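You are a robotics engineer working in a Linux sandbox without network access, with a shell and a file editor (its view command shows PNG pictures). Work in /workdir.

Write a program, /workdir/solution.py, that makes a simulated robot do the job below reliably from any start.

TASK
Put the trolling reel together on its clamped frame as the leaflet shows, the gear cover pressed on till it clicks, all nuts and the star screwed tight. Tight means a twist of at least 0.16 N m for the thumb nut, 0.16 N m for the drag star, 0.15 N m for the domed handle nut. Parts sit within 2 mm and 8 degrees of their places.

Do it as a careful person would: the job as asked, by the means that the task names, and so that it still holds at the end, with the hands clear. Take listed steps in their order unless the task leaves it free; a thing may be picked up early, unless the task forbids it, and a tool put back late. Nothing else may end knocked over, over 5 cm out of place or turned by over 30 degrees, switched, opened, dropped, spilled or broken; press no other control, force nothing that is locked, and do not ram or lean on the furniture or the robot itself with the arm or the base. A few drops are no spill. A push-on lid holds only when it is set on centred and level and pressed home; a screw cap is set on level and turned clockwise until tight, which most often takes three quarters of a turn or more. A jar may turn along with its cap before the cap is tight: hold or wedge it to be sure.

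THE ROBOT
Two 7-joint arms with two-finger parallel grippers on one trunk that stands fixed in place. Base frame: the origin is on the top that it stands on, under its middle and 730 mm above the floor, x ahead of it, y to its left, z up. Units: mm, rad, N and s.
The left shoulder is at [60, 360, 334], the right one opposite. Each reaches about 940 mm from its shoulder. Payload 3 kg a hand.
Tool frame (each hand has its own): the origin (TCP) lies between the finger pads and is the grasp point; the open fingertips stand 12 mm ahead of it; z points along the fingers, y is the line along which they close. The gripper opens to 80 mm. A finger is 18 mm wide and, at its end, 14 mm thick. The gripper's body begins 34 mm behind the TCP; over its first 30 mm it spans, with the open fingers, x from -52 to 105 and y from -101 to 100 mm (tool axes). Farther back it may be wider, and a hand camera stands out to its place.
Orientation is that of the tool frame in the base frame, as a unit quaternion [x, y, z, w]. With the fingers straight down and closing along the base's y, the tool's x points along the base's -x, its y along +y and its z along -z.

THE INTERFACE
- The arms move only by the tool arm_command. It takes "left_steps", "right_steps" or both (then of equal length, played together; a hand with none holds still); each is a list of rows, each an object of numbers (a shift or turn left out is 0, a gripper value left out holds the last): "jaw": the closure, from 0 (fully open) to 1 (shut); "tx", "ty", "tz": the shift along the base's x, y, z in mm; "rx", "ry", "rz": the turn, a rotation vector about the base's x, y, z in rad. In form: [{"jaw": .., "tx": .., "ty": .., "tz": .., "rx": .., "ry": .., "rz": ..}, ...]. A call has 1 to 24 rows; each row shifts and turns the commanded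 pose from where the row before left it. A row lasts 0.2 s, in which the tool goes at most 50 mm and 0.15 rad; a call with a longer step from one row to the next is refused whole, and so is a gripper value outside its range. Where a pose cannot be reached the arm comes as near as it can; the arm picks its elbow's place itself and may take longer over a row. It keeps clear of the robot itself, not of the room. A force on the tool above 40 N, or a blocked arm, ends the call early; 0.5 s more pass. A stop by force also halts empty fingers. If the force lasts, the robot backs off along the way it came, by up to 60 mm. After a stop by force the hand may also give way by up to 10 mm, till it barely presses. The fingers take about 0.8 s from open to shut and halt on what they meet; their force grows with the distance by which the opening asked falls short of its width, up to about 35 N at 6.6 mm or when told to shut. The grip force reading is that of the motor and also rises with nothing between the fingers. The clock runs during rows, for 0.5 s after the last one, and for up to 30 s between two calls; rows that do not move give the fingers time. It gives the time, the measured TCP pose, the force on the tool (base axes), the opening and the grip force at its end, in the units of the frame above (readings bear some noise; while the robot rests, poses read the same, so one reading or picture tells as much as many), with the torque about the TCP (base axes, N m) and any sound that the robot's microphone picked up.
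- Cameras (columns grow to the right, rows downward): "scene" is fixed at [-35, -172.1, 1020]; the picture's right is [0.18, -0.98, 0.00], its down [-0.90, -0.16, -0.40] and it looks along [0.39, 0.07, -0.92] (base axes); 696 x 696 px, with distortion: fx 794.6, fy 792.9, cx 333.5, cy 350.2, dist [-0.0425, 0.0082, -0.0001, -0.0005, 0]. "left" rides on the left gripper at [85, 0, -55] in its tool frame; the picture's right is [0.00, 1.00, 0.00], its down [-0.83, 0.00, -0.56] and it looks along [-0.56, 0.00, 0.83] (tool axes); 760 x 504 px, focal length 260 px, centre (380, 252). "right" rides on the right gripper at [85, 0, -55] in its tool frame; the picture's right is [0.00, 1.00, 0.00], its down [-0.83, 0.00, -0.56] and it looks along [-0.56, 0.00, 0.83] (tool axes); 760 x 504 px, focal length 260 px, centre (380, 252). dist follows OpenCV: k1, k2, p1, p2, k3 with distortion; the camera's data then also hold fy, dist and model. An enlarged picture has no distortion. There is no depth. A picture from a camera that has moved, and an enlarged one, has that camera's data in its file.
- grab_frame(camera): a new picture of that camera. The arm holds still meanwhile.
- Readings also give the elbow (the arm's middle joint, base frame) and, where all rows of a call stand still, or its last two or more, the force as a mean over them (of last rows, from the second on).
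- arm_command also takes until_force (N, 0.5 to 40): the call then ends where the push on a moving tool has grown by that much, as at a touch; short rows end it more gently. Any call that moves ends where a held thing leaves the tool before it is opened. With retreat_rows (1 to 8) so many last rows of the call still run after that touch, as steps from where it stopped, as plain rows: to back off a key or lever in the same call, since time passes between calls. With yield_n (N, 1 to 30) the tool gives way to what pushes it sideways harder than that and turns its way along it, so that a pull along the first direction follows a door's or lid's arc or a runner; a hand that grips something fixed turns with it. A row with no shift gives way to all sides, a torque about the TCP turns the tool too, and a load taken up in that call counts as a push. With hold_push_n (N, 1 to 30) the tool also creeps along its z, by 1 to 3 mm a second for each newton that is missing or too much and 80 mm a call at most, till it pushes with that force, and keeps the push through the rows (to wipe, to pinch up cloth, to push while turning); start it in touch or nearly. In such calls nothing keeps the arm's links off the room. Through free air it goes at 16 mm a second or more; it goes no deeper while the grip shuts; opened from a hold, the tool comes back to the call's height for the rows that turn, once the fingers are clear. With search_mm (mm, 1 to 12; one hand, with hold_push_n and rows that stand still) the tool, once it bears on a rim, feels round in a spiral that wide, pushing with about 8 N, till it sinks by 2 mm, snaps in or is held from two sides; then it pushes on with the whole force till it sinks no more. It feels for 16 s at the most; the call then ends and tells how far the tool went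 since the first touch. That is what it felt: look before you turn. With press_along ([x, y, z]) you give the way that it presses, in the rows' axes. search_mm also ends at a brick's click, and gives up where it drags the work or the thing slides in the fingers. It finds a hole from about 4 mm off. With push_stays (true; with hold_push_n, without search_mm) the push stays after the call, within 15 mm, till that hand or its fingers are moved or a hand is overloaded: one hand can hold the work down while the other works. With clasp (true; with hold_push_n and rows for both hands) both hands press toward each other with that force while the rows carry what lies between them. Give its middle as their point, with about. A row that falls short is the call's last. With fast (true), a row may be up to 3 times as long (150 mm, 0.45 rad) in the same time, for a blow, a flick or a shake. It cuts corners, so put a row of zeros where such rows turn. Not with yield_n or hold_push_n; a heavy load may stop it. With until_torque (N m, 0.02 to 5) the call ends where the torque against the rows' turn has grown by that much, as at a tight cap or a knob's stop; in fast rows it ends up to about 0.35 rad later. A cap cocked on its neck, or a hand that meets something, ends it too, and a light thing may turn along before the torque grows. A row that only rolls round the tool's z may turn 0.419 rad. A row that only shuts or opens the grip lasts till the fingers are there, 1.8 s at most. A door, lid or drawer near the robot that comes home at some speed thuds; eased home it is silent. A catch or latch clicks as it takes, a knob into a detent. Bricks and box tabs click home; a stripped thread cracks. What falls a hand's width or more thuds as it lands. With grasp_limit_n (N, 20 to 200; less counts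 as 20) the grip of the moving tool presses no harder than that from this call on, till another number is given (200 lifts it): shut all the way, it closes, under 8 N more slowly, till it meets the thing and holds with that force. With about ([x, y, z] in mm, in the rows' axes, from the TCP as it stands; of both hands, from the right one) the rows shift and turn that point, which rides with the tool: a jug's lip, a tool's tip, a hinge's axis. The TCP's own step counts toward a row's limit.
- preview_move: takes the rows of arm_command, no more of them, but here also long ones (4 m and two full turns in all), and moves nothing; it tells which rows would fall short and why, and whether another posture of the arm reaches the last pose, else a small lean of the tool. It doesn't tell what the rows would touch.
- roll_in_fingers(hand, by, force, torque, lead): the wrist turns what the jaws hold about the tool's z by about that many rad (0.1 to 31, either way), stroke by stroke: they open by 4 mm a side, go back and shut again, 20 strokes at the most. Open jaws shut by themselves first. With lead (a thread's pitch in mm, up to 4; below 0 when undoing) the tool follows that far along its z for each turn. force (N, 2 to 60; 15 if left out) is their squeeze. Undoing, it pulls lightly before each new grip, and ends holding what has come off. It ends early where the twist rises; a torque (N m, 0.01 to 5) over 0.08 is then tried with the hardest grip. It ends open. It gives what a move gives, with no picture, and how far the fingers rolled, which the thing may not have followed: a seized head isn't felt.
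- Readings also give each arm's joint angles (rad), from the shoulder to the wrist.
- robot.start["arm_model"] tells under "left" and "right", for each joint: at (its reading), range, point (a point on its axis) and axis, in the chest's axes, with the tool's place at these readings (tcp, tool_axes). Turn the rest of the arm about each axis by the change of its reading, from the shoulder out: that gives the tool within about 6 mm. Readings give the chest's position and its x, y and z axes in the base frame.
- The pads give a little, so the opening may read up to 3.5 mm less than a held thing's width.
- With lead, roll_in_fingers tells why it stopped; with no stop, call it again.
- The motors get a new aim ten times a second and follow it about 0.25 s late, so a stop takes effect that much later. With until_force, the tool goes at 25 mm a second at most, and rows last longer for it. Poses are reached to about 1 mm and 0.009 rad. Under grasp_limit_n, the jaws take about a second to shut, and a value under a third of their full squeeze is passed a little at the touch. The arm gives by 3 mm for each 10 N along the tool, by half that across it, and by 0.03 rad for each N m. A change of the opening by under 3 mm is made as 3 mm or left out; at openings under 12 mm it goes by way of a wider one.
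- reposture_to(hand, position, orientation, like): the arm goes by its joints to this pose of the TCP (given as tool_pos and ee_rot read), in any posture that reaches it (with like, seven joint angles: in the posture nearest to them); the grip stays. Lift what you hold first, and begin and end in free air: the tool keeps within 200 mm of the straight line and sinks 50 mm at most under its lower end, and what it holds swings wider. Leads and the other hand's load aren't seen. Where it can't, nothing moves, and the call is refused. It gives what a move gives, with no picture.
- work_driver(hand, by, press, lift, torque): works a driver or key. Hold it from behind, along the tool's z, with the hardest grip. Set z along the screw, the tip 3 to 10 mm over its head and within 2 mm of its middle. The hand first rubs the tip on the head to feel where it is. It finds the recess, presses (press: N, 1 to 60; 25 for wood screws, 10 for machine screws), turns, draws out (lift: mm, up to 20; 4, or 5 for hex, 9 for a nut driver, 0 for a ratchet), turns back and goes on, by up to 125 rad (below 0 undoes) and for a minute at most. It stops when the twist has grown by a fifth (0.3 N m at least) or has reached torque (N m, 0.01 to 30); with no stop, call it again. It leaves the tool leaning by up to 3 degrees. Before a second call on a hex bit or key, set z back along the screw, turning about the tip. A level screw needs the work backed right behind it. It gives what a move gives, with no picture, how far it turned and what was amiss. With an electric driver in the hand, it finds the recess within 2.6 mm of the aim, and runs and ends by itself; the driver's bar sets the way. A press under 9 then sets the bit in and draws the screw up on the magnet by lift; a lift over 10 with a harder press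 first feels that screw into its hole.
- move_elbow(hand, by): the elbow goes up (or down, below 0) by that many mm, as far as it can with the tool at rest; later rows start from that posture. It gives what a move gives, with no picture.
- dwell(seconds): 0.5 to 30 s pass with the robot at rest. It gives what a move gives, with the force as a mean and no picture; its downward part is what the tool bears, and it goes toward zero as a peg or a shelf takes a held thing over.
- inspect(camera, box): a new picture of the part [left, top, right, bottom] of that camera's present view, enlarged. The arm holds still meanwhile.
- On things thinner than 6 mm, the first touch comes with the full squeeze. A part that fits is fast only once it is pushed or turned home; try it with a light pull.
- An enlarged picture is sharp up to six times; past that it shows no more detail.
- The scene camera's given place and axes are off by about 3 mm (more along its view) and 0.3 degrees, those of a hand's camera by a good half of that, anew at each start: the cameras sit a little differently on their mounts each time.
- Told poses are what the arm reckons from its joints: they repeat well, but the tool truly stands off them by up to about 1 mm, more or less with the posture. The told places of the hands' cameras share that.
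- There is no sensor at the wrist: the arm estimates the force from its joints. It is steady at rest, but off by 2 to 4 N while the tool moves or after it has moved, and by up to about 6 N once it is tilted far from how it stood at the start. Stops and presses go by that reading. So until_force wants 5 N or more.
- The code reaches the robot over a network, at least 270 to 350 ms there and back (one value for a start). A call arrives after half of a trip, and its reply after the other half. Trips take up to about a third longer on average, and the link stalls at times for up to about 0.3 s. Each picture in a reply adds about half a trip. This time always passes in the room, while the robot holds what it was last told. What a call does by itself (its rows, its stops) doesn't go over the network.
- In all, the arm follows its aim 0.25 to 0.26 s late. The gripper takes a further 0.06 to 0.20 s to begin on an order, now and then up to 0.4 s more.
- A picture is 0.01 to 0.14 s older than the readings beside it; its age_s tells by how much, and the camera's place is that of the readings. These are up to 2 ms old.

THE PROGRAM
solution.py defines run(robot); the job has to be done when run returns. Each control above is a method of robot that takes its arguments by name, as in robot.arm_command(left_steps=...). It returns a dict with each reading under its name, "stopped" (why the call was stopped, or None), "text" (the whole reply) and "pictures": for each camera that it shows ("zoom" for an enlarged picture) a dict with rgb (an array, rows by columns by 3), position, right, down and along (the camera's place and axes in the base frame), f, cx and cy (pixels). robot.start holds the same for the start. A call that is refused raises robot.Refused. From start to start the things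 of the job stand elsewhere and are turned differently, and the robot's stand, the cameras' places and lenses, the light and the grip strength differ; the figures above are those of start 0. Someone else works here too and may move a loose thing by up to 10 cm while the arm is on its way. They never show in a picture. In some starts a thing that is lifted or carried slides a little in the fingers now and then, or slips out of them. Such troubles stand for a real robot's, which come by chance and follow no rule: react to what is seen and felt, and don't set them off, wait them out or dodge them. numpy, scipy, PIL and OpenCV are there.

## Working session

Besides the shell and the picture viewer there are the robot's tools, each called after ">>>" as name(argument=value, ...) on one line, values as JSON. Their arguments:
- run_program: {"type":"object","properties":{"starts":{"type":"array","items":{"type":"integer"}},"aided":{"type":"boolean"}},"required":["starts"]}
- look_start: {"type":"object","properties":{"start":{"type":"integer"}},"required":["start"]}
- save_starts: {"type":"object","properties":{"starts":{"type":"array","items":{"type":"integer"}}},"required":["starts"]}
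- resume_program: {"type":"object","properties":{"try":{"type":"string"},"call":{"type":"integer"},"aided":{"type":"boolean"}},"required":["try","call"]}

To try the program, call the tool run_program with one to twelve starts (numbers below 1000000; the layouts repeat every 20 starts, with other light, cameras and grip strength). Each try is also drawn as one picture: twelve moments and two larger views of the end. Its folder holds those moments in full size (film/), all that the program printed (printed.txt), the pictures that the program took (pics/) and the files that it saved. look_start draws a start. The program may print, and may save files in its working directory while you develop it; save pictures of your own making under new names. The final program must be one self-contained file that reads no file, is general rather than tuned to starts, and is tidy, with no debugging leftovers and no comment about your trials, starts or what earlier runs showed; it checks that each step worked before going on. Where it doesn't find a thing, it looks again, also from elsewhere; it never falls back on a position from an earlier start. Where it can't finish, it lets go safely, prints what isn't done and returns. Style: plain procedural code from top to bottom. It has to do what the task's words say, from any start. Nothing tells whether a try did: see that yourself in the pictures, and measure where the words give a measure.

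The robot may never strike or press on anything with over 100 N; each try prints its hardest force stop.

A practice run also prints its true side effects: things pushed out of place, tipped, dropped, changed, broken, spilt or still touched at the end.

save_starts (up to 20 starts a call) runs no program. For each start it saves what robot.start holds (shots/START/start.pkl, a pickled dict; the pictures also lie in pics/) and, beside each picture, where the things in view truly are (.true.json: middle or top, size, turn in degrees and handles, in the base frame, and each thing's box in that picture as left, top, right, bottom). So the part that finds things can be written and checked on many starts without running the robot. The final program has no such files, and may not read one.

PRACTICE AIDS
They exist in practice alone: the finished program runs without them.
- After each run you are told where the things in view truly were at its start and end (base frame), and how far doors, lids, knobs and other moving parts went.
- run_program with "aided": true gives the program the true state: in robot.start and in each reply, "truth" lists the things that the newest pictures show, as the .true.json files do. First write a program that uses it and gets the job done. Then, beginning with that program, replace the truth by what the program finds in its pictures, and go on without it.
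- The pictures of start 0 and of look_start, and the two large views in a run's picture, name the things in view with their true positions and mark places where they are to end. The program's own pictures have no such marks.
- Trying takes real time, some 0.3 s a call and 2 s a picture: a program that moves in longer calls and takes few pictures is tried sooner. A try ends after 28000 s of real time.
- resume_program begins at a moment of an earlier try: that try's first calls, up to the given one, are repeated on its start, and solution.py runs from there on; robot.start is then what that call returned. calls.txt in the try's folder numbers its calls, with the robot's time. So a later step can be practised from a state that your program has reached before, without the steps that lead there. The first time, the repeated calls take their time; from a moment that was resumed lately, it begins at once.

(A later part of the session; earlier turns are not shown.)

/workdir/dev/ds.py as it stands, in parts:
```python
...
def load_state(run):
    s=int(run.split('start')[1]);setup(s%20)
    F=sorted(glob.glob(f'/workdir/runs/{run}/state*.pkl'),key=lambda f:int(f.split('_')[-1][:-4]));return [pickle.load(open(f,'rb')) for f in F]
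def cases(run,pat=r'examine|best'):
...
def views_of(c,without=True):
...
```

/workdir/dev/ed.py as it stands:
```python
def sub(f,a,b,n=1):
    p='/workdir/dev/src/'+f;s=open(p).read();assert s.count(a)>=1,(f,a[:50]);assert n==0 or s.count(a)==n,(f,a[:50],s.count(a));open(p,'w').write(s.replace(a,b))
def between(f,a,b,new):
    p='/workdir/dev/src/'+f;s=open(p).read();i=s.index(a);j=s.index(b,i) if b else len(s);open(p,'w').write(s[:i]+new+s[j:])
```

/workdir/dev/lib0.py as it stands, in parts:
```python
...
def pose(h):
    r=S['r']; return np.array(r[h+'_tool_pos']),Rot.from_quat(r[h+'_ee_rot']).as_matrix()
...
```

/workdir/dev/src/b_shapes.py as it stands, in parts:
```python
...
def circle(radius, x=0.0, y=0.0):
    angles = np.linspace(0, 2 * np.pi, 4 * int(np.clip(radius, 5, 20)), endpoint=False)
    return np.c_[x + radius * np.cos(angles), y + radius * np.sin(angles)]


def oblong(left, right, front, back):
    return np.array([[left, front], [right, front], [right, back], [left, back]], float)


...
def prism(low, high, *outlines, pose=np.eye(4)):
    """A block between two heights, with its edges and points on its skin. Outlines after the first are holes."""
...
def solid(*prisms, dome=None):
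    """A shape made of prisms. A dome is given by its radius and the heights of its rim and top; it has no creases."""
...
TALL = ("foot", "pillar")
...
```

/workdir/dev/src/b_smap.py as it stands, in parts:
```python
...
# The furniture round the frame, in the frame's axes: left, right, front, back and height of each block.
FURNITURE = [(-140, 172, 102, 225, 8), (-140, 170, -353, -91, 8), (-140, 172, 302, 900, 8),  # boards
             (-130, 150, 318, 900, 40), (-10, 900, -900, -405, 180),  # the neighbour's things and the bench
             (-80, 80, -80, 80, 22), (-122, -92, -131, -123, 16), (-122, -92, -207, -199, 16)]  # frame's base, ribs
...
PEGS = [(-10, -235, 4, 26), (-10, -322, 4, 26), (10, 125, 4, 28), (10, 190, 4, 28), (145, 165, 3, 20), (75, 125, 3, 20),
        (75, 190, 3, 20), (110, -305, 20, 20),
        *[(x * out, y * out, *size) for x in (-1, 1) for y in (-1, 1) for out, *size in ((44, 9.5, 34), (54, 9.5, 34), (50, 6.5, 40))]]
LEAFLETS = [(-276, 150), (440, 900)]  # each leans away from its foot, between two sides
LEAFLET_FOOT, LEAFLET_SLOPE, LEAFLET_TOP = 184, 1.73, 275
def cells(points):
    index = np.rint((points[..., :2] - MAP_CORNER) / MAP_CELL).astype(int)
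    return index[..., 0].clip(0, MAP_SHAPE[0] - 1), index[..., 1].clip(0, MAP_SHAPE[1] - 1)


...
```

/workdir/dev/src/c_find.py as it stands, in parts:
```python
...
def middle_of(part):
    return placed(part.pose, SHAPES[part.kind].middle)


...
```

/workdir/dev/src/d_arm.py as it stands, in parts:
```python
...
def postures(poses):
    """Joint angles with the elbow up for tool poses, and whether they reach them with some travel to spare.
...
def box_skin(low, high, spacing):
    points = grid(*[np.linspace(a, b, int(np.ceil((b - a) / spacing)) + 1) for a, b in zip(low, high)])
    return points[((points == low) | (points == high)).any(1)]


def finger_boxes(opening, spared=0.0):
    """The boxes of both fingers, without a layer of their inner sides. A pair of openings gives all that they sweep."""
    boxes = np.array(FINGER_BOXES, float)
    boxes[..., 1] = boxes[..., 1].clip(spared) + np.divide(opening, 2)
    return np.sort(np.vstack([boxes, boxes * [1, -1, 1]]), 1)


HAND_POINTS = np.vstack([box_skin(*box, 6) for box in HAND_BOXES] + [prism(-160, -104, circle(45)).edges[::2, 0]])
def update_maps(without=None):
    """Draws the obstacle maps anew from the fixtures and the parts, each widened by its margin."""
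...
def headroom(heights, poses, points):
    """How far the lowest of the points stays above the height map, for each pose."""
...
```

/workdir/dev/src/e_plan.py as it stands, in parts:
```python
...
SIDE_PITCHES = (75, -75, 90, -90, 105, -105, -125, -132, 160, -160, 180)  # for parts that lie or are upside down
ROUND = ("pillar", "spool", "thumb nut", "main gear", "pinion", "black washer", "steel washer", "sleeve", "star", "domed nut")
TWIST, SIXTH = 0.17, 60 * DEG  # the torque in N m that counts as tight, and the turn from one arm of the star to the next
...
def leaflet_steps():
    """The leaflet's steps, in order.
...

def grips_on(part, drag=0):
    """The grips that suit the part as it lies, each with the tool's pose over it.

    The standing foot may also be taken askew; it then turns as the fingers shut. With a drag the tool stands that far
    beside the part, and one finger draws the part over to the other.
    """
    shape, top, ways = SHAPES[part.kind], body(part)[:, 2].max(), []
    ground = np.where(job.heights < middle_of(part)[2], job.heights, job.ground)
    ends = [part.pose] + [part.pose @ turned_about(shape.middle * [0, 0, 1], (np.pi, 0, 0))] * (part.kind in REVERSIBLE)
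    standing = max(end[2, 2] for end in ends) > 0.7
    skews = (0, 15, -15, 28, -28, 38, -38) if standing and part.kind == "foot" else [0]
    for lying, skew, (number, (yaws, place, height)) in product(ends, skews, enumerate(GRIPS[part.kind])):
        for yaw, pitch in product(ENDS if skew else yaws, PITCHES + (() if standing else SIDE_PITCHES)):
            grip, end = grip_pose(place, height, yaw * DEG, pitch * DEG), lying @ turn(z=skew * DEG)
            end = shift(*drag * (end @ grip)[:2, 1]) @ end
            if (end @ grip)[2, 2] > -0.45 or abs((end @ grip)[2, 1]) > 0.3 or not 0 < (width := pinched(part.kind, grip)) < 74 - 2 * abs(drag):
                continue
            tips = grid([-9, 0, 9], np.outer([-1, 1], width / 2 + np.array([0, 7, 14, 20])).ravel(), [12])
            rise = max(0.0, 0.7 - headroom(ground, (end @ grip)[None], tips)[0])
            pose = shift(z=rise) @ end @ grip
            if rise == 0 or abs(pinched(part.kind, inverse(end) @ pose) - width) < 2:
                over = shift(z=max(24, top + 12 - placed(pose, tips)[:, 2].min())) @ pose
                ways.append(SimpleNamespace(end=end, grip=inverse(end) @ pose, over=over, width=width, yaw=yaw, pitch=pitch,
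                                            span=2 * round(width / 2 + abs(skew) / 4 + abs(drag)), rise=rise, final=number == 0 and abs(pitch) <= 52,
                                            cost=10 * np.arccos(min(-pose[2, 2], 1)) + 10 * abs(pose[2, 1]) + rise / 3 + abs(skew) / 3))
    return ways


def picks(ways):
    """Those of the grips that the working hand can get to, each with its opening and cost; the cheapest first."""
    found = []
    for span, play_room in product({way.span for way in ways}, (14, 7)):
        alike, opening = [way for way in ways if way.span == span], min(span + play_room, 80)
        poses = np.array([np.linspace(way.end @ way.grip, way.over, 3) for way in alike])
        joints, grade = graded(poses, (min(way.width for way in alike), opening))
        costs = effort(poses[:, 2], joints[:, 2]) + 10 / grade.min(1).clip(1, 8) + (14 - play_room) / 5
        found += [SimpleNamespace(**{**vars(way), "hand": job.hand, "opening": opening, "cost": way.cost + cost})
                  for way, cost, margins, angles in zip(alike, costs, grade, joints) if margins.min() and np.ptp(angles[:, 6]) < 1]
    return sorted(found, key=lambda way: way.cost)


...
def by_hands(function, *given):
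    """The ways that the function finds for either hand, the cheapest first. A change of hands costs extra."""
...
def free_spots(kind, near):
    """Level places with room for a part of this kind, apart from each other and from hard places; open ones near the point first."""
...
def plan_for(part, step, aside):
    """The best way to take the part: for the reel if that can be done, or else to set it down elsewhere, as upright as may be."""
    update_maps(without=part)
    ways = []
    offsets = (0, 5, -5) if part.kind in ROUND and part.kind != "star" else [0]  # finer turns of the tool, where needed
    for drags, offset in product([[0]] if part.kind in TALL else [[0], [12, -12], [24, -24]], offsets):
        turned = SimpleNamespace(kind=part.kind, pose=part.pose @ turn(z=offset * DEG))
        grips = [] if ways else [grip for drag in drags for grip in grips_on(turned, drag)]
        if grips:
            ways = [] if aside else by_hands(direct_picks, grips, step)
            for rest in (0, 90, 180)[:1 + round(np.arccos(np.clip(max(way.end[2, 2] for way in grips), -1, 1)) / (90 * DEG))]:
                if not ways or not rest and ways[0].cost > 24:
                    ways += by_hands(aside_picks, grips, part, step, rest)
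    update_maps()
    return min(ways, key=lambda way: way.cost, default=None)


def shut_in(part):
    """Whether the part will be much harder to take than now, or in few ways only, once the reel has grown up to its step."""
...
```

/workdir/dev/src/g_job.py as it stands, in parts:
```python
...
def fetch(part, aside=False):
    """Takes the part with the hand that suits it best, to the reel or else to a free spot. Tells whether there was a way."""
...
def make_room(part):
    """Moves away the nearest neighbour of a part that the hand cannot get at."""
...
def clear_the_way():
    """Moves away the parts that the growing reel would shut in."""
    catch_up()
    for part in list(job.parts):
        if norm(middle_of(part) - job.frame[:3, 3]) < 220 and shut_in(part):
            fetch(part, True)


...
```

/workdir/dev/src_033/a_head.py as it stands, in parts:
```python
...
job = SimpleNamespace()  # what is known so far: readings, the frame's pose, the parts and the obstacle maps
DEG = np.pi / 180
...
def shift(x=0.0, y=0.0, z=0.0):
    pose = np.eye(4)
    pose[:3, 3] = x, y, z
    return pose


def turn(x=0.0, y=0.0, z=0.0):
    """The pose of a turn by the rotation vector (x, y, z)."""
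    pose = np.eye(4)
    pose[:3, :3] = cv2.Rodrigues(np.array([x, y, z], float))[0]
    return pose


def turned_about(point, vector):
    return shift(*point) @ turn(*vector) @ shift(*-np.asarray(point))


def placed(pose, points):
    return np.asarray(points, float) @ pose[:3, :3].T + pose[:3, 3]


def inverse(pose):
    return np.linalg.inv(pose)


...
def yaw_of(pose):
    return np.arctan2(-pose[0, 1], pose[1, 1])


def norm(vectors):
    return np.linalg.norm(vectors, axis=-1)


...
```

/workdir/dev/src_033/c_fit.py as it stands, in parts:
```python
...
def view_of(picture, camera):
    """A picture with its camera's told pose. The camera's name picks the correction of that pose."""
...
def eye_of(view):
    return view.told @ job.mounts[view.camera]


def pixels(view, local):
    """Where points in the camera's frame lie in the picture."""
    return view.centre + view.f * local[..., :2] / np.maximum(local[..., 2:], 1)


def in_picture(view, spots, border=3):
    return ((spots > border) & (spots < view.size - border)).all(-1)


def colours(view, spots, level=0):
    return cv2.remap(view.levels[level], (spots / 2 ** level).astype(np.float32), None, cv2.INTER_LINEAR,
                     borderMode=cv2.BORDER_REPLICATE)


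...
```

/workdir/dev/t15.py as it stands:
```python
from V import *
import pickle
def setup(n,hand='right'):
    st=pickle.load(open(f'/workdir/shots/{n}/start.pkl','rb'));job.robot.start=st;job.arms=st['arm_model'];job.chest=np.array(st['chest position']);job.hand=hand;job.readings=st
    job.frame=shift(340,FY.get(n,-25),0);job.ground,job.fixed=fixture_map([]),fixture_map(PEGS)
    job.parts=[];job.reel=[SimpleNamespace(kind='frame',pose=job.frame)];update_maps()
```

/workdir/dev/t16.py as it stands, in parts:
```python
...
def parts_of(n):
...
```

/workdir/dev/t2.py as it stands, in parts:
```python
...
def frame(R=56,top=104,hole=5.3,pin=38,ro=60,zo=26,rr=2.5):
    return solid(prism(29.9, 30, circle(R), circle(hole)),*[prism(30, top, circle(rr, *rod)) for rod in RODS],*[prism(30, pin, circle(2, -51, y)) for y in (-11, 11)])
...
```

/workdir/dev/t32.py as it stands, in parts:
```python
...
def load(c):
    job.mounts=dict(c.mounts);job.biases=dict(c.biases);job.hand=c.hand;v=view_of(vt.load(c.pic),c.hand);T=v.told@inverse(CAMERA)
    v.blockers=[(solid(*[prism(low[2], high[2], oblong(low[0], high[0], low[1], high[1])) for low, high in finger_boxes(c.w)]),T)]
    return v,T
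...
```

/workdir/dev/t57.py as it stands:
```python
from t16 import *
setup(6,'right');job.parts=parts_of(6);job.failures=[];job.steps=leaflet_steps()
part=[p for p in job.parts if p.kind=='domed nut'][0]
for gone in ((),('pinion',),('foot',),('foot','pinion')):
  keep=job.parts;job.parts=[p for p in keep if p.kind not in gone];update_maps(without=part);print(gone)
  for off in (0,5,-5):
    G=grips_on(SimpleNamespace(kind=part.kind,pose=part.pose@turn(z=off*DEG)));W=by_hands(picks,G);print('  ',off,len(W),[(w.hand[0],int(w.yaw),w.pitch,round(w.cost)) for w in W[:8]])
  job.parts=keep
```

```bash
cd /workdir/dev; export OMP_NUM_THREADS=1; cat > /tmp/e.py <<'E'
from ed import *
sub('e_plan.py','''def grips_on(part, drag=0):''','''def grips_on(part, roll=0, drag=0):''')
sub('e_plan.py','''    The standing foot may also be taken askew; it then turns as the fingers shut. With a drag the tool stands that far
    beside the part, and one finger draws the part over to the other.''','''    The standing foot may also be taken askew; it then turns as the fingers shut. With a roll, one end of the hand is
    raised and the part tips with it. With a drag the tool stands that far aside, and one finger draws the part over.''')
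sub('e_plan.py','''            end = shift(*drag * (end @ grip)[:2, 1]) @ end
''','''            line = (end @ grip)[:3, 1] * [1, 1, 0]
            end = shift(*drag * line) @ turned_about(placed(end, shape.middle), roll * DEG * np.cross(line, [0, 0, 1])) @ end
''')
sub('e_plan.py','''span=2 * round(width / 2 + abs(skew) / 4 + abs(drag)), rise=rise, final=number == 0 and abs(pitch) <= 52,
                                            cost=10 * np.arccos(min(-pose[2, 2], 1)) + 10 * abs(pose[2, 1]) + rise / 3 + abs(skew) / 3))''','''span=2 * round(width / 2 + abs(skew) / 4 + abs(drag)), rise=rise,
                                            final=number == 0 and abs(pitch) <= 52 and not roll,
                                            cost=10 * np.arccos(min(-pose[2, 2], 1)) + 10 * abs(pose[2, 1]) + (rise + abs(skew) + abs(drag)) / 3))''')
between('e_plan.py','''    for drags, offset in product(''','''    update_maps()
    return min(ways''','''    for (roll, drag), offset in product(LOOSE_GRIPS[:1 if part.kind in TALL else None], offsets):
        if any(way.cost < 36 + 4 * job.hard_tries for way in ways):
            break
        turned = SimpleNamespace(kind=part.kind, pose=part.pose @ turn(z=offset * DEG))
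        grips = grips_on(turned, roll, drag) + (grips_on(turned, -roll, -drag) if roll or drag else [])
        found = [] if aside else by_hands(direct_picks, grips, step)
        for rest in (0, 90, 180)[:1 + round(np.arccos(np.clip(max([way.end[2, 2] for way in grips], default=1), -1, 1)) / (90 * DEG))]:
            if not found or not rest and found[0].cost > 24:
                found += by_hands(aside_picks, grips, part, step, rest)
        ways += found
'''.replace(' + 4 * job.hard_tries',''))
sub('e_plan.py','''ROUND = (''','''LOOSE_GRIPS = ((0, 0), (8, 0), (0, 12), (0, 24))  # rolls and drags to fall back on, in a tight place
ROUND = (''')
sub('e_plan.py','''    found = []
    for number, spot in enumerate(free_spots(part.kind, part.pose[:3, 3])[:8]):''','''    found = []
    for number, spot in enumerate(free_spots(part.kind, part.pose[:3, 3])[:8] if ways else ()):''')
E
PYTHONPATH=. python3 /tmp/e.py; sed -i 's/for off in (0,5,-5):/for off,roll in product((0,5,-5),(8,-8)):/; s/turn(z=off\*DEG)));W/turn(z=off*DEG)),roll);W/; s/,off,len(W)/,off,roll,len(W)/; s/for gone in .*/for gone in ((),("foot","pinion")):/' t57.py; python3 t57.py
```

```text
()
   0 8 0 []
   0 -8 0 []
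   5 8 0 []
   5 -8 0 []
   -5 8 0 []
   -5 -8 0 []
('foot', 'pinion')
   0 8 0 []
   0 -8 0 []
   5 8 0 []
   5 -8 0 []
   -5 8 0 []
   -5 -8 0 []
```

```bash
cd /workdir/dev; export OMP_NUM_THREADS=1; cat > t57.py <<'E'
from t16 import *
setup(6,'right');job.parts=parts_of(6);job.failures=[];job.steps=leaflet_steps()
part=[p for p in job.parts if p.kind=='domed nut'][0]
update_maps(without=part)
for roll in (0,5,-5,8,-8):
  for off in (0,5,-5):
    G=grips_on(SimpleNamespace(kind=part.kind,pose=part.pose@turn(z=off*DEG)),roll);out=[]
    for g in G:
        if not (255<=g.yaw<=300 and 28<g.pitch<53): continue
        P=g.end@g.grip;j,r=postures(P)
        if not r[0]: continue
        F=np.vstack([box_skin(*b,4) for b in finger_boxes((21,29),2.5)])
        pts=placed(P,HAND_POINTS);gap=pts[:,2]-job.maps[1][cells(pts)]
        if gap.min()>-4: out.append(f"{g.yaw+off}/{g.pitch} h{gap.min():.0f}{pts[gap.argmin()].round().astype(int)} f{headroom(job.maps[1],P[None],F)[0]:.1f} rise{g.rise:.1f}")
    print(roll,off,len(G),out)
E
python3 t57.py
```

```text
0 0 360 ['270/38 h-3[ 279 -486   31] f2.5 rise0.0', '285/38 h-4[ 289 -470   36] f2.5 rise0.0']
0 5 360 ['275/30 h-4[ 288 -475   36] f2.5 rise0.0']
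0 -5 360 ['265/45 h1[ 288 -488   35] f2.5 rise0.0', '265/48 h1[ 201 -519    9] f2.5 rise0.0', '280/30 h-4[ 285 -469   36] f2.5 rise0.0']
5 0 360 ['270/38 h5[ 283 -486   39] f0.9 rise0.9', '270/45 h-2[ 104 -508   22] f0.9 rise0.9', '285/38 h-1[ 120 -511   23] f0.9 rise0.9']
5 5 360 ['260/52 h-2[ 206 -520    6] f0.9 rise0.9', '275/30 h4[ 286 -476   44] f0.9 rise0.9', '275/38 h-1[ 286 -480   39] f0.9 rise0.9', '275/45 h-2[ 110 -517   22] f0.9 rise0.9']
5 -5 360 ['265/45 h-2[ 104 -499   22] f0.9 rise0.9', '280/30 h9[ 288 -472   49] f0.9 rise0.9', '280/38 h-2[ 284 -474   38] f0.9 rise0.9']
-5 0 360 []
-5 5 360 ['260/45 h-2[ 289 -504   20] f0.9 rise0.9']
-5 -5 360 []
8 0 360 ['270/38 h1[ 102 -505   25] f1.0 rise2.4']
8 5 360 ['275/30 h8[ 106 -509   32] f1.0 rise2.4', '275/38 h1[ 108 -514   25] f1.0 rise2.4']
8 -5 360 ['280/30 h6[ 112 -503   30] f1.0 rise2.4']
-8 0 360 []
-8 5 360 []
-8 -5 360 []
```

```bash
cd /workdir/dev; export OMP_NUM_THREADS=1; cat > /tmp/e.py <<'E'
from ed import *
sub('e_plan.py','''((0, 0), (8, 0), (0, 12), (0, 24))''','''((0, 0), (4, 0), (8, 0), (0, 12), (0, 24))''')
sub('g_job.py','''        if norm(middle_of(part) - job.frame[:3, 3]) < 220 and shut_in(part):
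            fetch(part, True)''','''        if norm(middle_of(part) - job.frame[:3, 3]) < 220 and shut_in(part) and not fetch(part, True):
            make_room(part)
            fetch(part, True)''')
E
PYTHONPATH=. python3 /tmp/e.py; (python3 t16.py 6 10 3 > /tmp/a6.txt 2>&1 &); python3 t16.py 18 0 4 2>&1; sleep 60; cat /tmp/a6.txt
```

```text
18 147s pinion(97,36): l38/14; cover(467,-50): l20/10; handle(220,-107)T: r-10/10>(410,-215) l0/4; domed nut(380,-393)T: l-45/10;
0 158s EARLYf cover(468,-7) r0>(136,162); thumb nut(86,41): r38/20;
4 155s thumb nut(110,-37): r-20/8; cover(325,-142): l-10/10>(428,-203) l0/5; handle(230,4): l-10/12>(170,5) l10/5;
6 161s EARLYf domed nut(208,-443) r45>(330,-595); foot(196,-369): r38/33>(253,-680) r20/10; thumb nut(238,-299): l20/8; stroke r 15 75; stroke l 0 80; stroke r 0 80; main gear(330,-747): r0/11; pinion(233,-492): r45/27; steel washer(262,-238): l-10/11; cover(107,-528): r38/18>(414,-622) r0/7;
10 113s EARLYf thumb nut(176,-448) r48>(140,-755); foot(480,-459): r0/14>(476,-469) r20/10; thumb nut(130,-482): r48/15; stroke r 15 80; thumb nut(176,-448): r20/7; stroke l 0 80; thumb nut(134,-196): r38/12; stroke r 0 80; main gear(330,-747): r0/11; pinion(266,-211): r30/19; steel washer(287,-260): r10/11; handle(282,-600)T: r-52/15>(405,-618) r0/5;
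3 112s main gear(330,-547): r10/12; sleeve(205,-551): r30/10; cover(222,-196): l-10/13; handle(225,-484): r30/14; domed nut(128,-484): r48/14;
```

```bash
cd /workdir; for s in 113 109 103 111; do echo "== $s"; grep -n -B5 "met something" runs/033_start$s/log.txt | grep -E "UF|met some|plan_for|examine [a-z]" | cut -c1-175 | head -14; done; grep -E "examine thumb|plan_for thumb" runs/033_start113/log.txt | cut -c1-140 | head -14
```

```text
== 113
363-1176    . l arm until_for=7 [ 483.9 -161.9   19.9] y-13.2 t0.2 F [-1.9 -1.3  0.8] Tz0.08 w 35.9 q3 -0.39 q7 0.38 stopped in row 8 (left hand): UF; ~ now lies on the row's 
364-1178    . l arm until_for=7 [ 484.2 -160.3   20.1] y-13.7 t0.3 F [-1.6 -2.   0.5] Tz0.07 w 35.9 q3 -0.39 q7 0.37 stopped in row 4 (left hand): UF; ~ now lies on the row's 
366:1178 SETBACK do_step do_step/bring/<genexpr>/fetch/take/take : the fingers met something on their way down to the thumb nut
386-1241    . r arm until_for=7 [ 485.3 -160.4   21.1] y-16.2 t0.3 F [-1.6 -1.3  1.1] Tz-0.11 w 36.2 q3 0.04 q7 0.76 stopped in row 5 (right hand): UF; ~ now lies on the row's
387-1242    . r arm until_for=7 [ 484.8 -160.6   21.1] y-16.3 t0.1 F [-1.6 -1.2  1.4] Tz0.00 w 36.2 q3 0.03 q7 0.77 stopped in row 3 (right hand): UF; ~ now lies on the row's 
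389:1242 SETBACK do_step do_step/bring/<genexpr>/fetch/take/take : the fingers met something on their way down to the thumb nut
403-1281    . r arm until_for=7 [ 486.1 -160.9   22.5] y-1.4 t9.9 F [-0.6 -2.3  0.8] Tz-0.10 w 35.6 q3 0.25 q7 0.50 stopped in row 5 (right hand): UF; ~ now lies on the row's 
404-1283    . r arm until_for=7 [ 486.3 -160.8   22.4] y-1.3 t10.4 F [-0.8 -1.3  0.5] Tz-0.25 w 35.8 q3 0.26 q7 0.49 stopped in row 3 (right hand): UF; ~ now lies on the row's
406:1283 SETBACK do_step do_step/bring/<genexpr>/fetch/take/take : the fingers met something on their way down to the thumb nut
425-1346    . l arm until_for=7 [ 483.7 -160.7   21.2] y-17.9 t9.9 F [ 0.1 -0.1  0.6] Tz0.14 w 35.9 q3 -0.12 q7 0.66 stopped in row 7 (left hand): UF; ~ now lies on the row's 
426-1348    . l arm until_for=7 [ 483.3 -160.8   21.3] y-17.9 t10.4 F [ 0.  -0.5  1. ] Tz0.09 w 35.9 q3 -0.12 q7 0.67 stopped in row 4 (left hand): UF; ~ now lies on the row's
428:1348 SETBACK do_step do_step/bring/<genexpr>/fetch/take/take : the fingers met something on their way down to the thumb nut
== 109
404-1190    . r arm until_for=7 [378.1 249.8  20.7] y115.8 t1.2 F [0.7 1.5 0.9] Tz-0.02 w 36.1 q3 0.28 q7 -0.74 stopped in row 9 (right hand): UF; ~ now lies on the row's line
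405-1192    . r arm until_for=7 [378.  250.   20.9] y115.8 t0.7 F [0.8 1.7 0.9] Tz-0.01 w 36.1 q3 0.28 q7 -0.74 stopped in row 5 (right hand): UF; ~ now lies on the row's line
407:1192 SETBACK do_step do_step/bring/<genexpr>/fetch/take/take : the fingers met something on their way down to the thumb nut
== 103
599-1600    . l arm until_for=7 [ 323.6 -105.6   29.1] y-45.0 t0.5 F [ 1.   0.3 -0.1] Tz0.05 w 46.2 q3 0.21 q7 0.47 stopped in row 5 (left hand): UF; ~ now lies on the row's l
600-1601    . l arm until_for=7 [ 323.1 -105.9   29.4] y-45.5 t0.3 F [ 1.5 -0.3 -0.8] Tz-0.02 w 45.9 q3 0.22 q7 0.46 stopped in row 2 (left hand): UF; ~ now lies on the row's 
602:1601 SETBACK do_step do_step/bring/<genexpr>/fetch/take/take : the fingers met something on their way down to the steel washer
== 111
49-190    . r arm until_for=7 [479.9 254.8  20.6] y100.9 t0.6 F [-0.3 -0.3 -0.5] Tz-0.11 w 47.9 q3 0.12 q7 -0.73 stopped in row 8 (right hand): UF; ~ now lies on the row's lin
50-192    . r arm until_for=7 [480.2 253.4  19.9] y101.4 t0.7 F [ 1.   0.3 -1. ] Tz0.07 w 47.9 q3 0.13 q7 -0.74 stopped in row 5 (right hand): UF; ~ now lies on the row's line
52:192 SETBACK do_step do_step/bring/<genexpr>/fetch/take/take : the fingers met something on their way down to the foot
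67-239    . l arm until_for=7 [480.3 254.4  20.7] y-79.1 t0.2 F [0.8 0.8 1. ] Tz-0.09 w 47.9 q3 0.49 q7 -0.51 stopped in row 7 (left hand): UF; ~ now lies on the row's line, a
68-240    . l arm until_for=7 [480.4 254.5  20.7] y-79.1 t0.2 F [0.2 0.3 0.4] Tz-0.02 w 47.9 q3 0.49 q7 -0.51 stopped in row 2 (left hand): UF; ~ now lies on the row's line, a
70:240 SETBACK do_step do_step/bring/<genexpr>/fetch/take/take : the fingers met something on their way down to the foot
902 plan_for thumb nut left yaw240 pitch0 open36 cost5.1 spotNone cpu3.8
931 examine thumb nut [503.2  27.5  -0. ] y-1.2 t0.0 up1.0 {'thumb nut': 0.76, 'pinion': 0.48, 'sleeve': 0.49, 'domed nut': 0.69} o21  cpu8.
931 plan_for thumb nut left yaw75 pitch0 open36 cost2.9 spotNone cpu4.3
1131 plan_for thumb nut left yaw345 pitch0 open36 cost4.8 spotNone cpu2.4
1160 examine thumb nut [ 484.5 -161.    -0. ] y1.3 t0.0 up1.0 {'thumb nut': 0.78, 'pinion': 0.46, 'sleeve': 0.51, 'domed nut': 0.68} o25  cp
1160 plan_for thumb nut left yaw345 pitch0 open36 cost4.6 spotNone cpu2.3
1182 plan_for thumb nut right yaw345 pitch0 open36 cost5.0 spotNone cpu2.7
1222 examine thumb nut [ 484.9 -161.1    0.5] y-1.5 t0.0 up1.0 {'thumb nut': 0.73, 'pinion': 0.39, 'sleeve': 0.4, 'domed nut': 0.68} o27  cp
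1222 plan_for thumb nut right yaw345 pitch0 open36 cost4.5 spotNone cpu2.9
1246 plan_for thumb nut right yaw345 pitch10 open36 cost10.3 spotNone cpu2.8
1261 examine thumb nut [ 484.9 -161.4    0.4] y-1.3 t0.0 up1.0 {'thumb nut': 0.76, 'pinion': 0.37, 'sleeve': 0.42, 'domed nut': 0.67} o29  c
1261 plan_for thumb nut right yaw0 pitch10 open36 cost10.3 spotNone cpu2.3
1287 plan_for thumb nut left yaw0 pitch10 open36 cost11.7 spotNone cpu3.0
1326 examine thumb nut [ 484.5 -161.2   -0. ] y-2.7 t0.0 up1.0 {'thumb nut': 0.76, 'pinion': 0.55, 'sleeve': 0.46, 'domed nut': 0.71} o31  c
```

```bash
cd /workdir/dev; export OMP_NUM_THREADS=1; cat > t60.py <<'E'
from ds import *
ims=[]
boards=solid(*[prism(7.9,8,oblong(*f[:4])) for f in FURNITURE[:3]])
def dense(v,pose,size=440):
    im=v.levels[0][...,::-1].copy()
    for l,r,f,b,h in FURNITURE[:3]:
        c=np.array([[l,f,h],[r,f,h],[r,b,h],[l,b,h],[l,f,h]],float);P=np.vstack([np.linspace(a,b,int(norm(a-b)/2)) for a,b in zip(c,c[1:])]);L=placed(inverse(eye_of(v))@pose,P)
        for p in pixels(v,L[L[:,2]>20]):
            if abs(p).max()<3000: cv2.circle(im,tuple(np.rint(p).astype(int)),2,(0,255,0),-1)
    return cv2.resize(im,(size,size*504//760))
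for run,o in (('033_start113','25'),('033_start109','29'),('033_start111','1')):
    c=[c for c in cases(run) if c.o==o][0];V=views_of(c);print(job.frame[:2,3],yaw_of(job.frame)/DEG)
    ims.append(np.hstack([dense(v,job.frame,600) for v in V]))
cv2.imwrite('/workdir/v/a.png',np.vstack(ims))
E
python3 t60.py
```

```text
[ 341.97 -224.28] -0.011678997370500608
[338.87 -24.36] -0.07217369253796085
[339.51 -26.2 ] -0.10284248977347181
```

View /workdir/v/a.png

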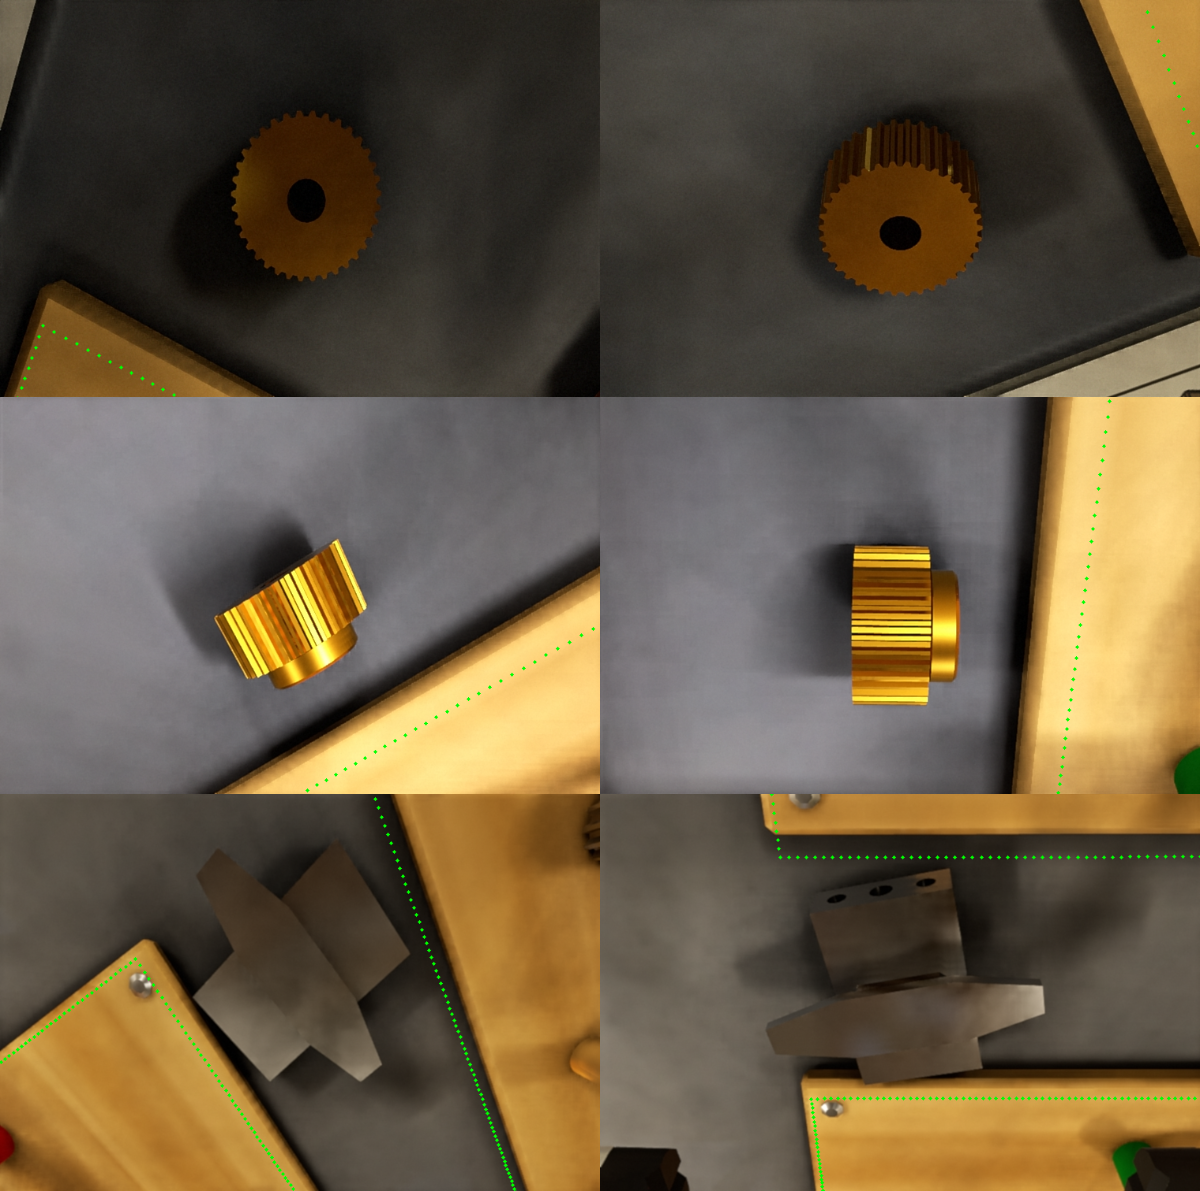

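```bash
cd /workdir/dev; export OMP_NUM_THREADS=1; cat > t61.py <<'E'
from ds import *
def late_views(run):
    S=load_state(run);vars(job).update(S[-1]['job']);V=[]
    calls=[l.split() for l in open(f'/workdir/runs/{run}/calls.txt') if len(l.split())>3]
    L=open(f'/workdir/runs/{run}/log.txt').read().split('\n');ts=[]
    for l in L:
        m=re.match(r'(\d+)    \. ([lr]) ',l)
        if m: ts.append((int(m[1]),{'l':'left','r':'right'}[m[2]]))
    Z=sorted(glob.glob(f'/workdir/runs/{run}/pics/*_zoom.png'));T=[float(c[1]) for c in calls if c[3]=='inspect']
    for f,t in zip(Z,T):
        if t<120: continue
        hand=[h for tt,h in ts if tt<=t+1][-1];v=view_of(vt.load(f),hand);v.t=t;V.append(v)
    return V
if __name__=='__main__':
  for run in ('033_start118','033_start110','033_start113'):
    V=[v for v in late_views(run) if v.f<1100];print(run,len(V))
    E={'A front':('y',102,-130,160),'A back':('y',225,-130,160),'A left':('x',-140,105,215),'A right':('x',172,105,215),'B front':('y',-353,-130,160),'B back':('y',-91,-130,160),'B left':('x',-140,-345,-100),'B right':('x',170,-345,-100),'C front':('y',302,-130,160),'C left':('x',-140,300,400),'C right':('x',172,300,400)}
    out=[]
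    for n,(ax,c,a,b) in E.items():
        s=np.arange(a,b,4.);o=np.arange(-14,14.1,.5);prof=[]
        for v in V:
            P=np.zeros((len(s),len(o),3));P[...,2]=7.5;i=1 if ax=='y' else 0;P[...,i]=c+o;P[...,1-i]=s[:,None]
            Lc=placed(inverse(eye_of(v))@job.frame,P);u=pixels(v,Lc);ok=in_picture(v,u).all(1)&(Lc[...,2]>30).all(1)
            e=placed(inverse(job.frame),eye_of(v)[:3,3]);inside=np.sign(e[i]-c)==(1 if 'front' in n or 'left' in n else -1)
            if ok.sum()>8 and inside:
                col=colours(v,u)[ok].astype(float);prof.append(np.median(col[...,0]-col[...,2],0))
        if prof:
            d=np.abs(np.diff(np.array(prof),axis=1));pos=c+o[d.argmax(1)]+.25;out.append(f"{n} {np.median(pos):.1f}±{np.median(np.abs(pos-np.median(pos))):.1f}({len(pos)})")
    print('; '.join(out))
E
python3 t61.py
```

```text
033_start118 309
A front 95.8±0.5(53); A back 219.8±0.5(95); A left -139.8±0.5(65); A right 175.2±0.5(92); B front -359.8±1.0(73); B back -95.2±0.5(74); B left -140.2±1.0(56); B right 173.8±0.5(108); C front 294.8±0.0(4); C left -139.8±0.5(39); C right 175.8±0.5(50)
033_start110 107
A front 96.2±0.5(8); A back 219.5±0.8(16); A left -138.8±0.5(14); A right 174.8±1.5(11); B front -360.0±0.8(10); B back -95.8±0.8(12); B left -140.0±1.5(6); B right 173.8±0.5(22); C left -138.8±0.5(5); C right 173.5±2.5(6)
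033_start113 199
A front 95.2±0.5(45); A back 219.5±0.2(56); A left -140.2±0.5(35); A right 174.2±0.5(41); B front -359.8±0.5(48); B back -95.2±0.5(53); B left -139.8±0.5(39); B right 174.8±0.5(44); C front 294.8±0.0(1); C left -140.8±0.2(16); C right 174.2±0.5(19)
```

```bash
cd /workdir/dev; export OMP_NUM_THREADS=1; cat > /tmp/e.py <<'E'
from ed import *
sub('b_smap.py','(-140, 172, 102, 225, 8), (-140, 170, -353, -91, 8), (-140, 172, 302, 900, 8),','(-140, 175, 95, 220, 8), (-140, 175, -360, -95, 8), (-140, 175, 295, 900, 8),')
E
PYTHONPATH=. python3 /tmp/e.py; cat > t62.py <<'E'
from t61 import *
V=[v for v in late_views('033_start118') if v.f<700 and v.t>2350]
K=1.7;xs=np.arange(-180,230,1/K);ys=np.arange(-400,380,1/K)
P=np.zeros((len(xs),len(ys),3));P[...,0]=xs[::-1,None];P[...,1]=ys[::-1];P[...,2]=10
W=placed(job.frame,P);best=np.full(P.shape[:2],9e9);im=np.zeros(P.shape,np.uint8)
for v in V:
    L=placed(inverse(eye_of(v)),W);u=pixels(v,L);d=norm(W[...,:2]-eye_of(v)[:2,3])+9e9*~(in_picture(v,u)&(L[...,2]>30))
    m=d<best;im[m]=colours(v,u)[m];best=np.minimum(best,d)
im=np.ascontiguousarray(im[...,::-1]);im=(255*(im/255)**.7).astype(np.uint8)
pt=lambda x,y:(int((ys[-1]-y)*K),int((xs[-1]-x)*K))
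for l,r,f,b,h in FURNITURE: cv2.rectangle(im,pt(l,f),pt(r,b),(0,255,0),1)
for x,y,r,h in PEGS: cv2.circle(im,pt(x,y),int(r*K),(255,0,0),1)
for f,b in LEAFLETS: cv2.line(im,pt(LEAFLET_FOOT,f),pt(LEAFLET_FOOT,b),(0,0,255),1)
cv2.imwrite('/workdir/v/a.png',im);print(im.shape)
E
python3 t62.py
```

```text
(697, 1326, 3)
```

View /workdir/v/a.png

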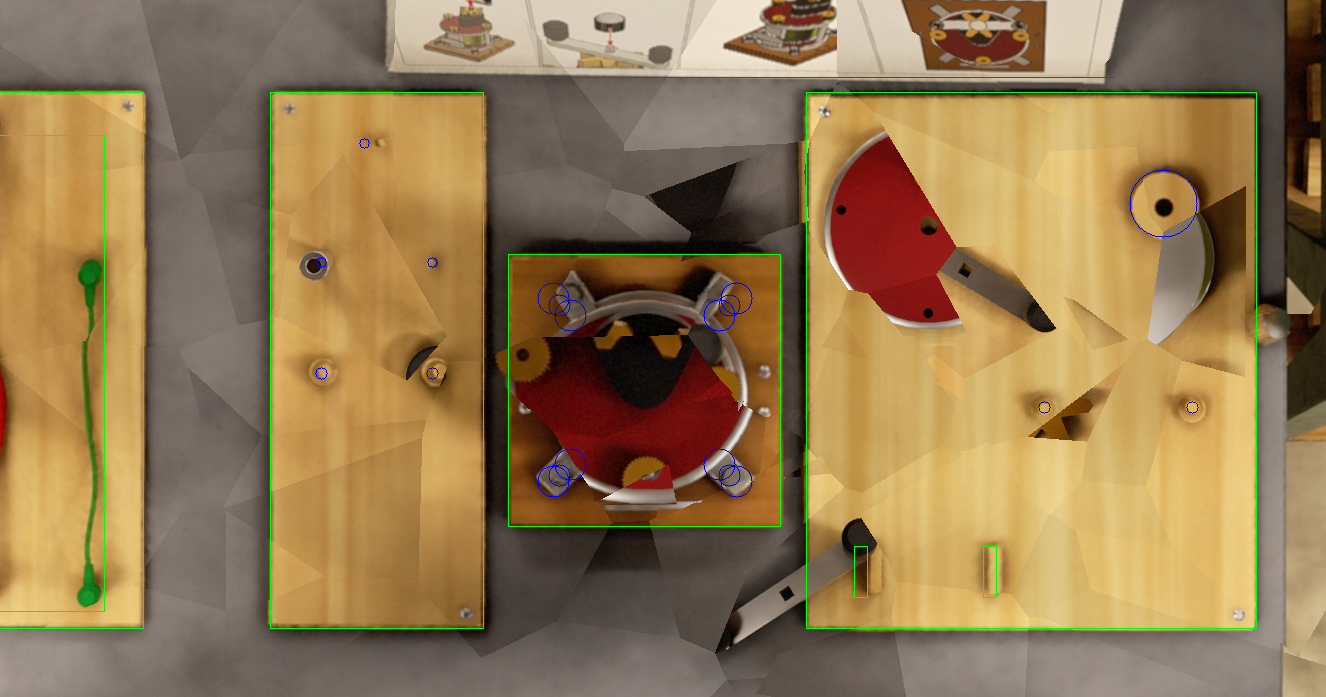

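```bash
cd /workdir/dev; export OMP_NUM_THREADS=1; cat > /tmp/e.py <<'E'
from ed import *
between('b_smap.py','             (-80, 80, -80, 80, 22)','LEAFLETS = ','''             (-80, 80, -80, 80, 22), (-121, -89, -140, -131, 16), (-121, -89, -209, -200, 16)]  # frame's base, ribs
# Round fixtures: place, radius and height of the spool's stand, the pegs with their collars and the frame's clamps.
PEGS = [(110, -305, 20, 20), (145, 155, 3, 20), (75, 125, 3, 20), (75, 190, 3, 20),
        *[(-10, y, *size) for y in (-235, -322) for size in ((4, 26), (8.5, 14))],
        *[(10, y, *size) for y in (125, 190) for size in ((4, 28), (8.5, 17))],
        *[(x * out, y * out, *size) for x in (-1, 1) for y in (-1, 1) for out, *size in ((44, 9.5, 34), (54, 9.5, 34), (50, 6.5, 40))]]
''')
E
PYTHONPATH=. python3 /tmp/e.py; cd ..; for s in 100 102 103 108 109 110 111 119 113 116 118; do grep SETBACK runs/033_start$s/log.txt | sed -E 's/^[0-9]+ SETBACK [a-z_]+ //' | awk -v s=$s -F' : ' '{n=split($1,a,"/"); print s, a[n-2] "/" a[n-1] "/" a[n], ":", substr($2,1,60)}'; done | grep -v "not where it was" | sort | uniq -c
```

```text
      1 100 fetch/take/take : the thumb nut has moved
      1 100 travel/travel/route : there is no clear way for the hand
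      1 102 travel/travel/route : there is no clear way for the hand
      1 103 fetch/take/take : the fingers met something on their way down to the steel was
      1 108 fetch/take/take : the handle did not come with the hand
      1 108 tighten/tighten/screw : the fingers do not get round with the star
      1 109 fetch/take/take : the fingers met something on their way down to the thumb nut
      1 109 put_on/travel/travel : the hand was stopped: stopped in row 4 (right hand): the hel
      3 110 travel/travel/route : there is no clear way for the hand
      1 111 fetch/take/take : the cover has moved
      2 111 fetch/take/take : the fingers met something on their way down to the foot
     16 113 do_step/bring/make_room : the hand cannot get at the pinion
      4 113 fetch/take/take : the fingers met something on their way down to the thumb nut
      1 113 fetch/take/take : the pinion has moved
      1 116 /do_step/bring : the cover was not found
      1 116 <genexpr>/fetch/put_on : the domed nut does not go on
      1 116 fetch/take/take : the pinion has moved
      1 116 put_on/travel/travel : the hand was stopped: stopped in row 3 (left hand): the held
      1 116 take/take/check_hold : the thumb nut is not in the hand as it should be
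      1 116 travel/travel/route : there is no clear way for the hand
      1 118 /do_step/bring : the domed nut was not found
      1 119 fetch/take/take : the handle has moved
      4 119 travel/travel/route : there is no clear way for the hand
```

```bash
cd /workdir; for s in 119 110 108; do echo == $s; grep -B4 -A1 -E "no clear way|get round|did not come" runs/033_start$s/log.txt | grep -v "^--" | grep -v "    \. " | cut -c1-230 | head -22; done
```

```text
== 119
1287 examine pinion [ 42.6 104.9   0. ] y11.3 t0.0 up1.0 {'pinion': 0.99, 'thumb nut': 0.47, 'sleeve': 0.66, 'domed nut': 0.4} o31  cpu8.8
1287 plan_for pinion right yaw240 pitch0 open30 cost7.1 spotNone cpu2.5
1287 SETBACK do_step do_step/bring/<genexpr>/fetch/take/take/travel/travel/route : there is no clear way for the hand
1322 examine pinion [ 42.5 104.8   0. ] y11.3 t0.0 up1.0 {'pinion': 0.97, 'thumb nut': 0.53, 'sleeve': 0.67, 'domed nut': 0.44} o32  cpu9.8
1322 plan_for pinion right yaw210 pitch-20 open30 cost10.0 spotNone cpu2.7
1322 SETBACK do_step do_step/bring/<genexpr>/fetch/take/take/travel/travel/route : there is no clear way for the hand
1358 examine pinion [ 42.6 104.7   0. ] y11.3 t0.0 up1.0 {'pinion': 1.0, 'thumb nut': 0.51, 'sleeve': 0.68, 'domed nut': 0.44} o33  cpu13.0
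1358 plan_for pinion right yaw30 pitch20 open30 cost12.0 spotNone cpu2.2
1358 SETBACK do_step do_step/bring/<genexpr>/fetch/take/take/travel/travel/route : there is no clear way for the hand
1391 examine pinion [ 42.5 105.    0. ] y11.4 t0.0 up1.0 {'pinion': 1.01, 'thumb nut': 0.53, 'sleeve': 0.69, 'domed nut': 0.43} o34  cpu11.6
1391 plan_for pinion right yaw255 pitch-10 open30 cost13.8 spotNone cpu2.4
1391 SETBACK do_step do_step/bring/<genexpr>/fetch/take/take/travel/travel/route : there is no clear way for the hand
== 110
846 take thumb nut hover0.78 all0.76 d[-0.1  0.   0.1] w20.9/21.4 cpu0.4
846 SETBACK do_step do_step/bring/<genexpr>/fetch/put_on/travel/travel/route : there is no clear way for the hand
910 take thumb nut hover0.86 all0.76 d[-0.2  0.1 -0.5] w20.7/21.4 cpu0.9
910 SETBACK do_step do_step/bring/<genexpr>/fetch/put_on/travel/travel/route : there is no clear way for the hand
2122   PREVIEW r [ 338.4 -429.6  141.1] y-134.6 t30.0 right hand would fall short: row 18 (row 18: joint 4 at its end (1 is at the shoulder); short by 22.0 mm and 0.0 rad; another posture of the arm reaches the last pose)
2122   PREVIEW r [ 338.4 -429.6  141.1] y-134.6 t30.0 right hand would fall short: row 18 (row 18: joint 4 at its end (1 is at the shoulder); short by 14.0 mm and 0.0 rad; another posture of the arm reaches the last pose)
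2122   PREVIEW r [ 338.4 -429.6  141.1] y-134.6 t30.0 right hand would fall short: row 18 (row 18: joint 4 at its end (1 is at the shoulder); short by 10.0 mm and 0.0 rad; another posture of the arm reaches the last pose)
2122   PREVIEW r [ 338.4 -429.6  141.1] y-134.6 t30.0 right hand would fall short: row 18 (row 18: joint 4 at its end (1 is at the shoulder); short by 68.0 mm and 0.0 rad; another posture of the arm reaches the last pose)
2122 SETBACK do_step do_step/bring/<genexpr>/fetch/put_on/travel/travel/route : there is no clear way for the hand
== 108
1736 SETBACK do_step do_step/tighten/tighten/screw : the fingers do not get round with the star
1965   best handle [ 219.  -139.1    9.4] y100.2 t0.4 0.82 o53
1965 SETBACK do_step do_step/bring/<genexpr>/fetch/take/take : the handle did not come with the hand
```

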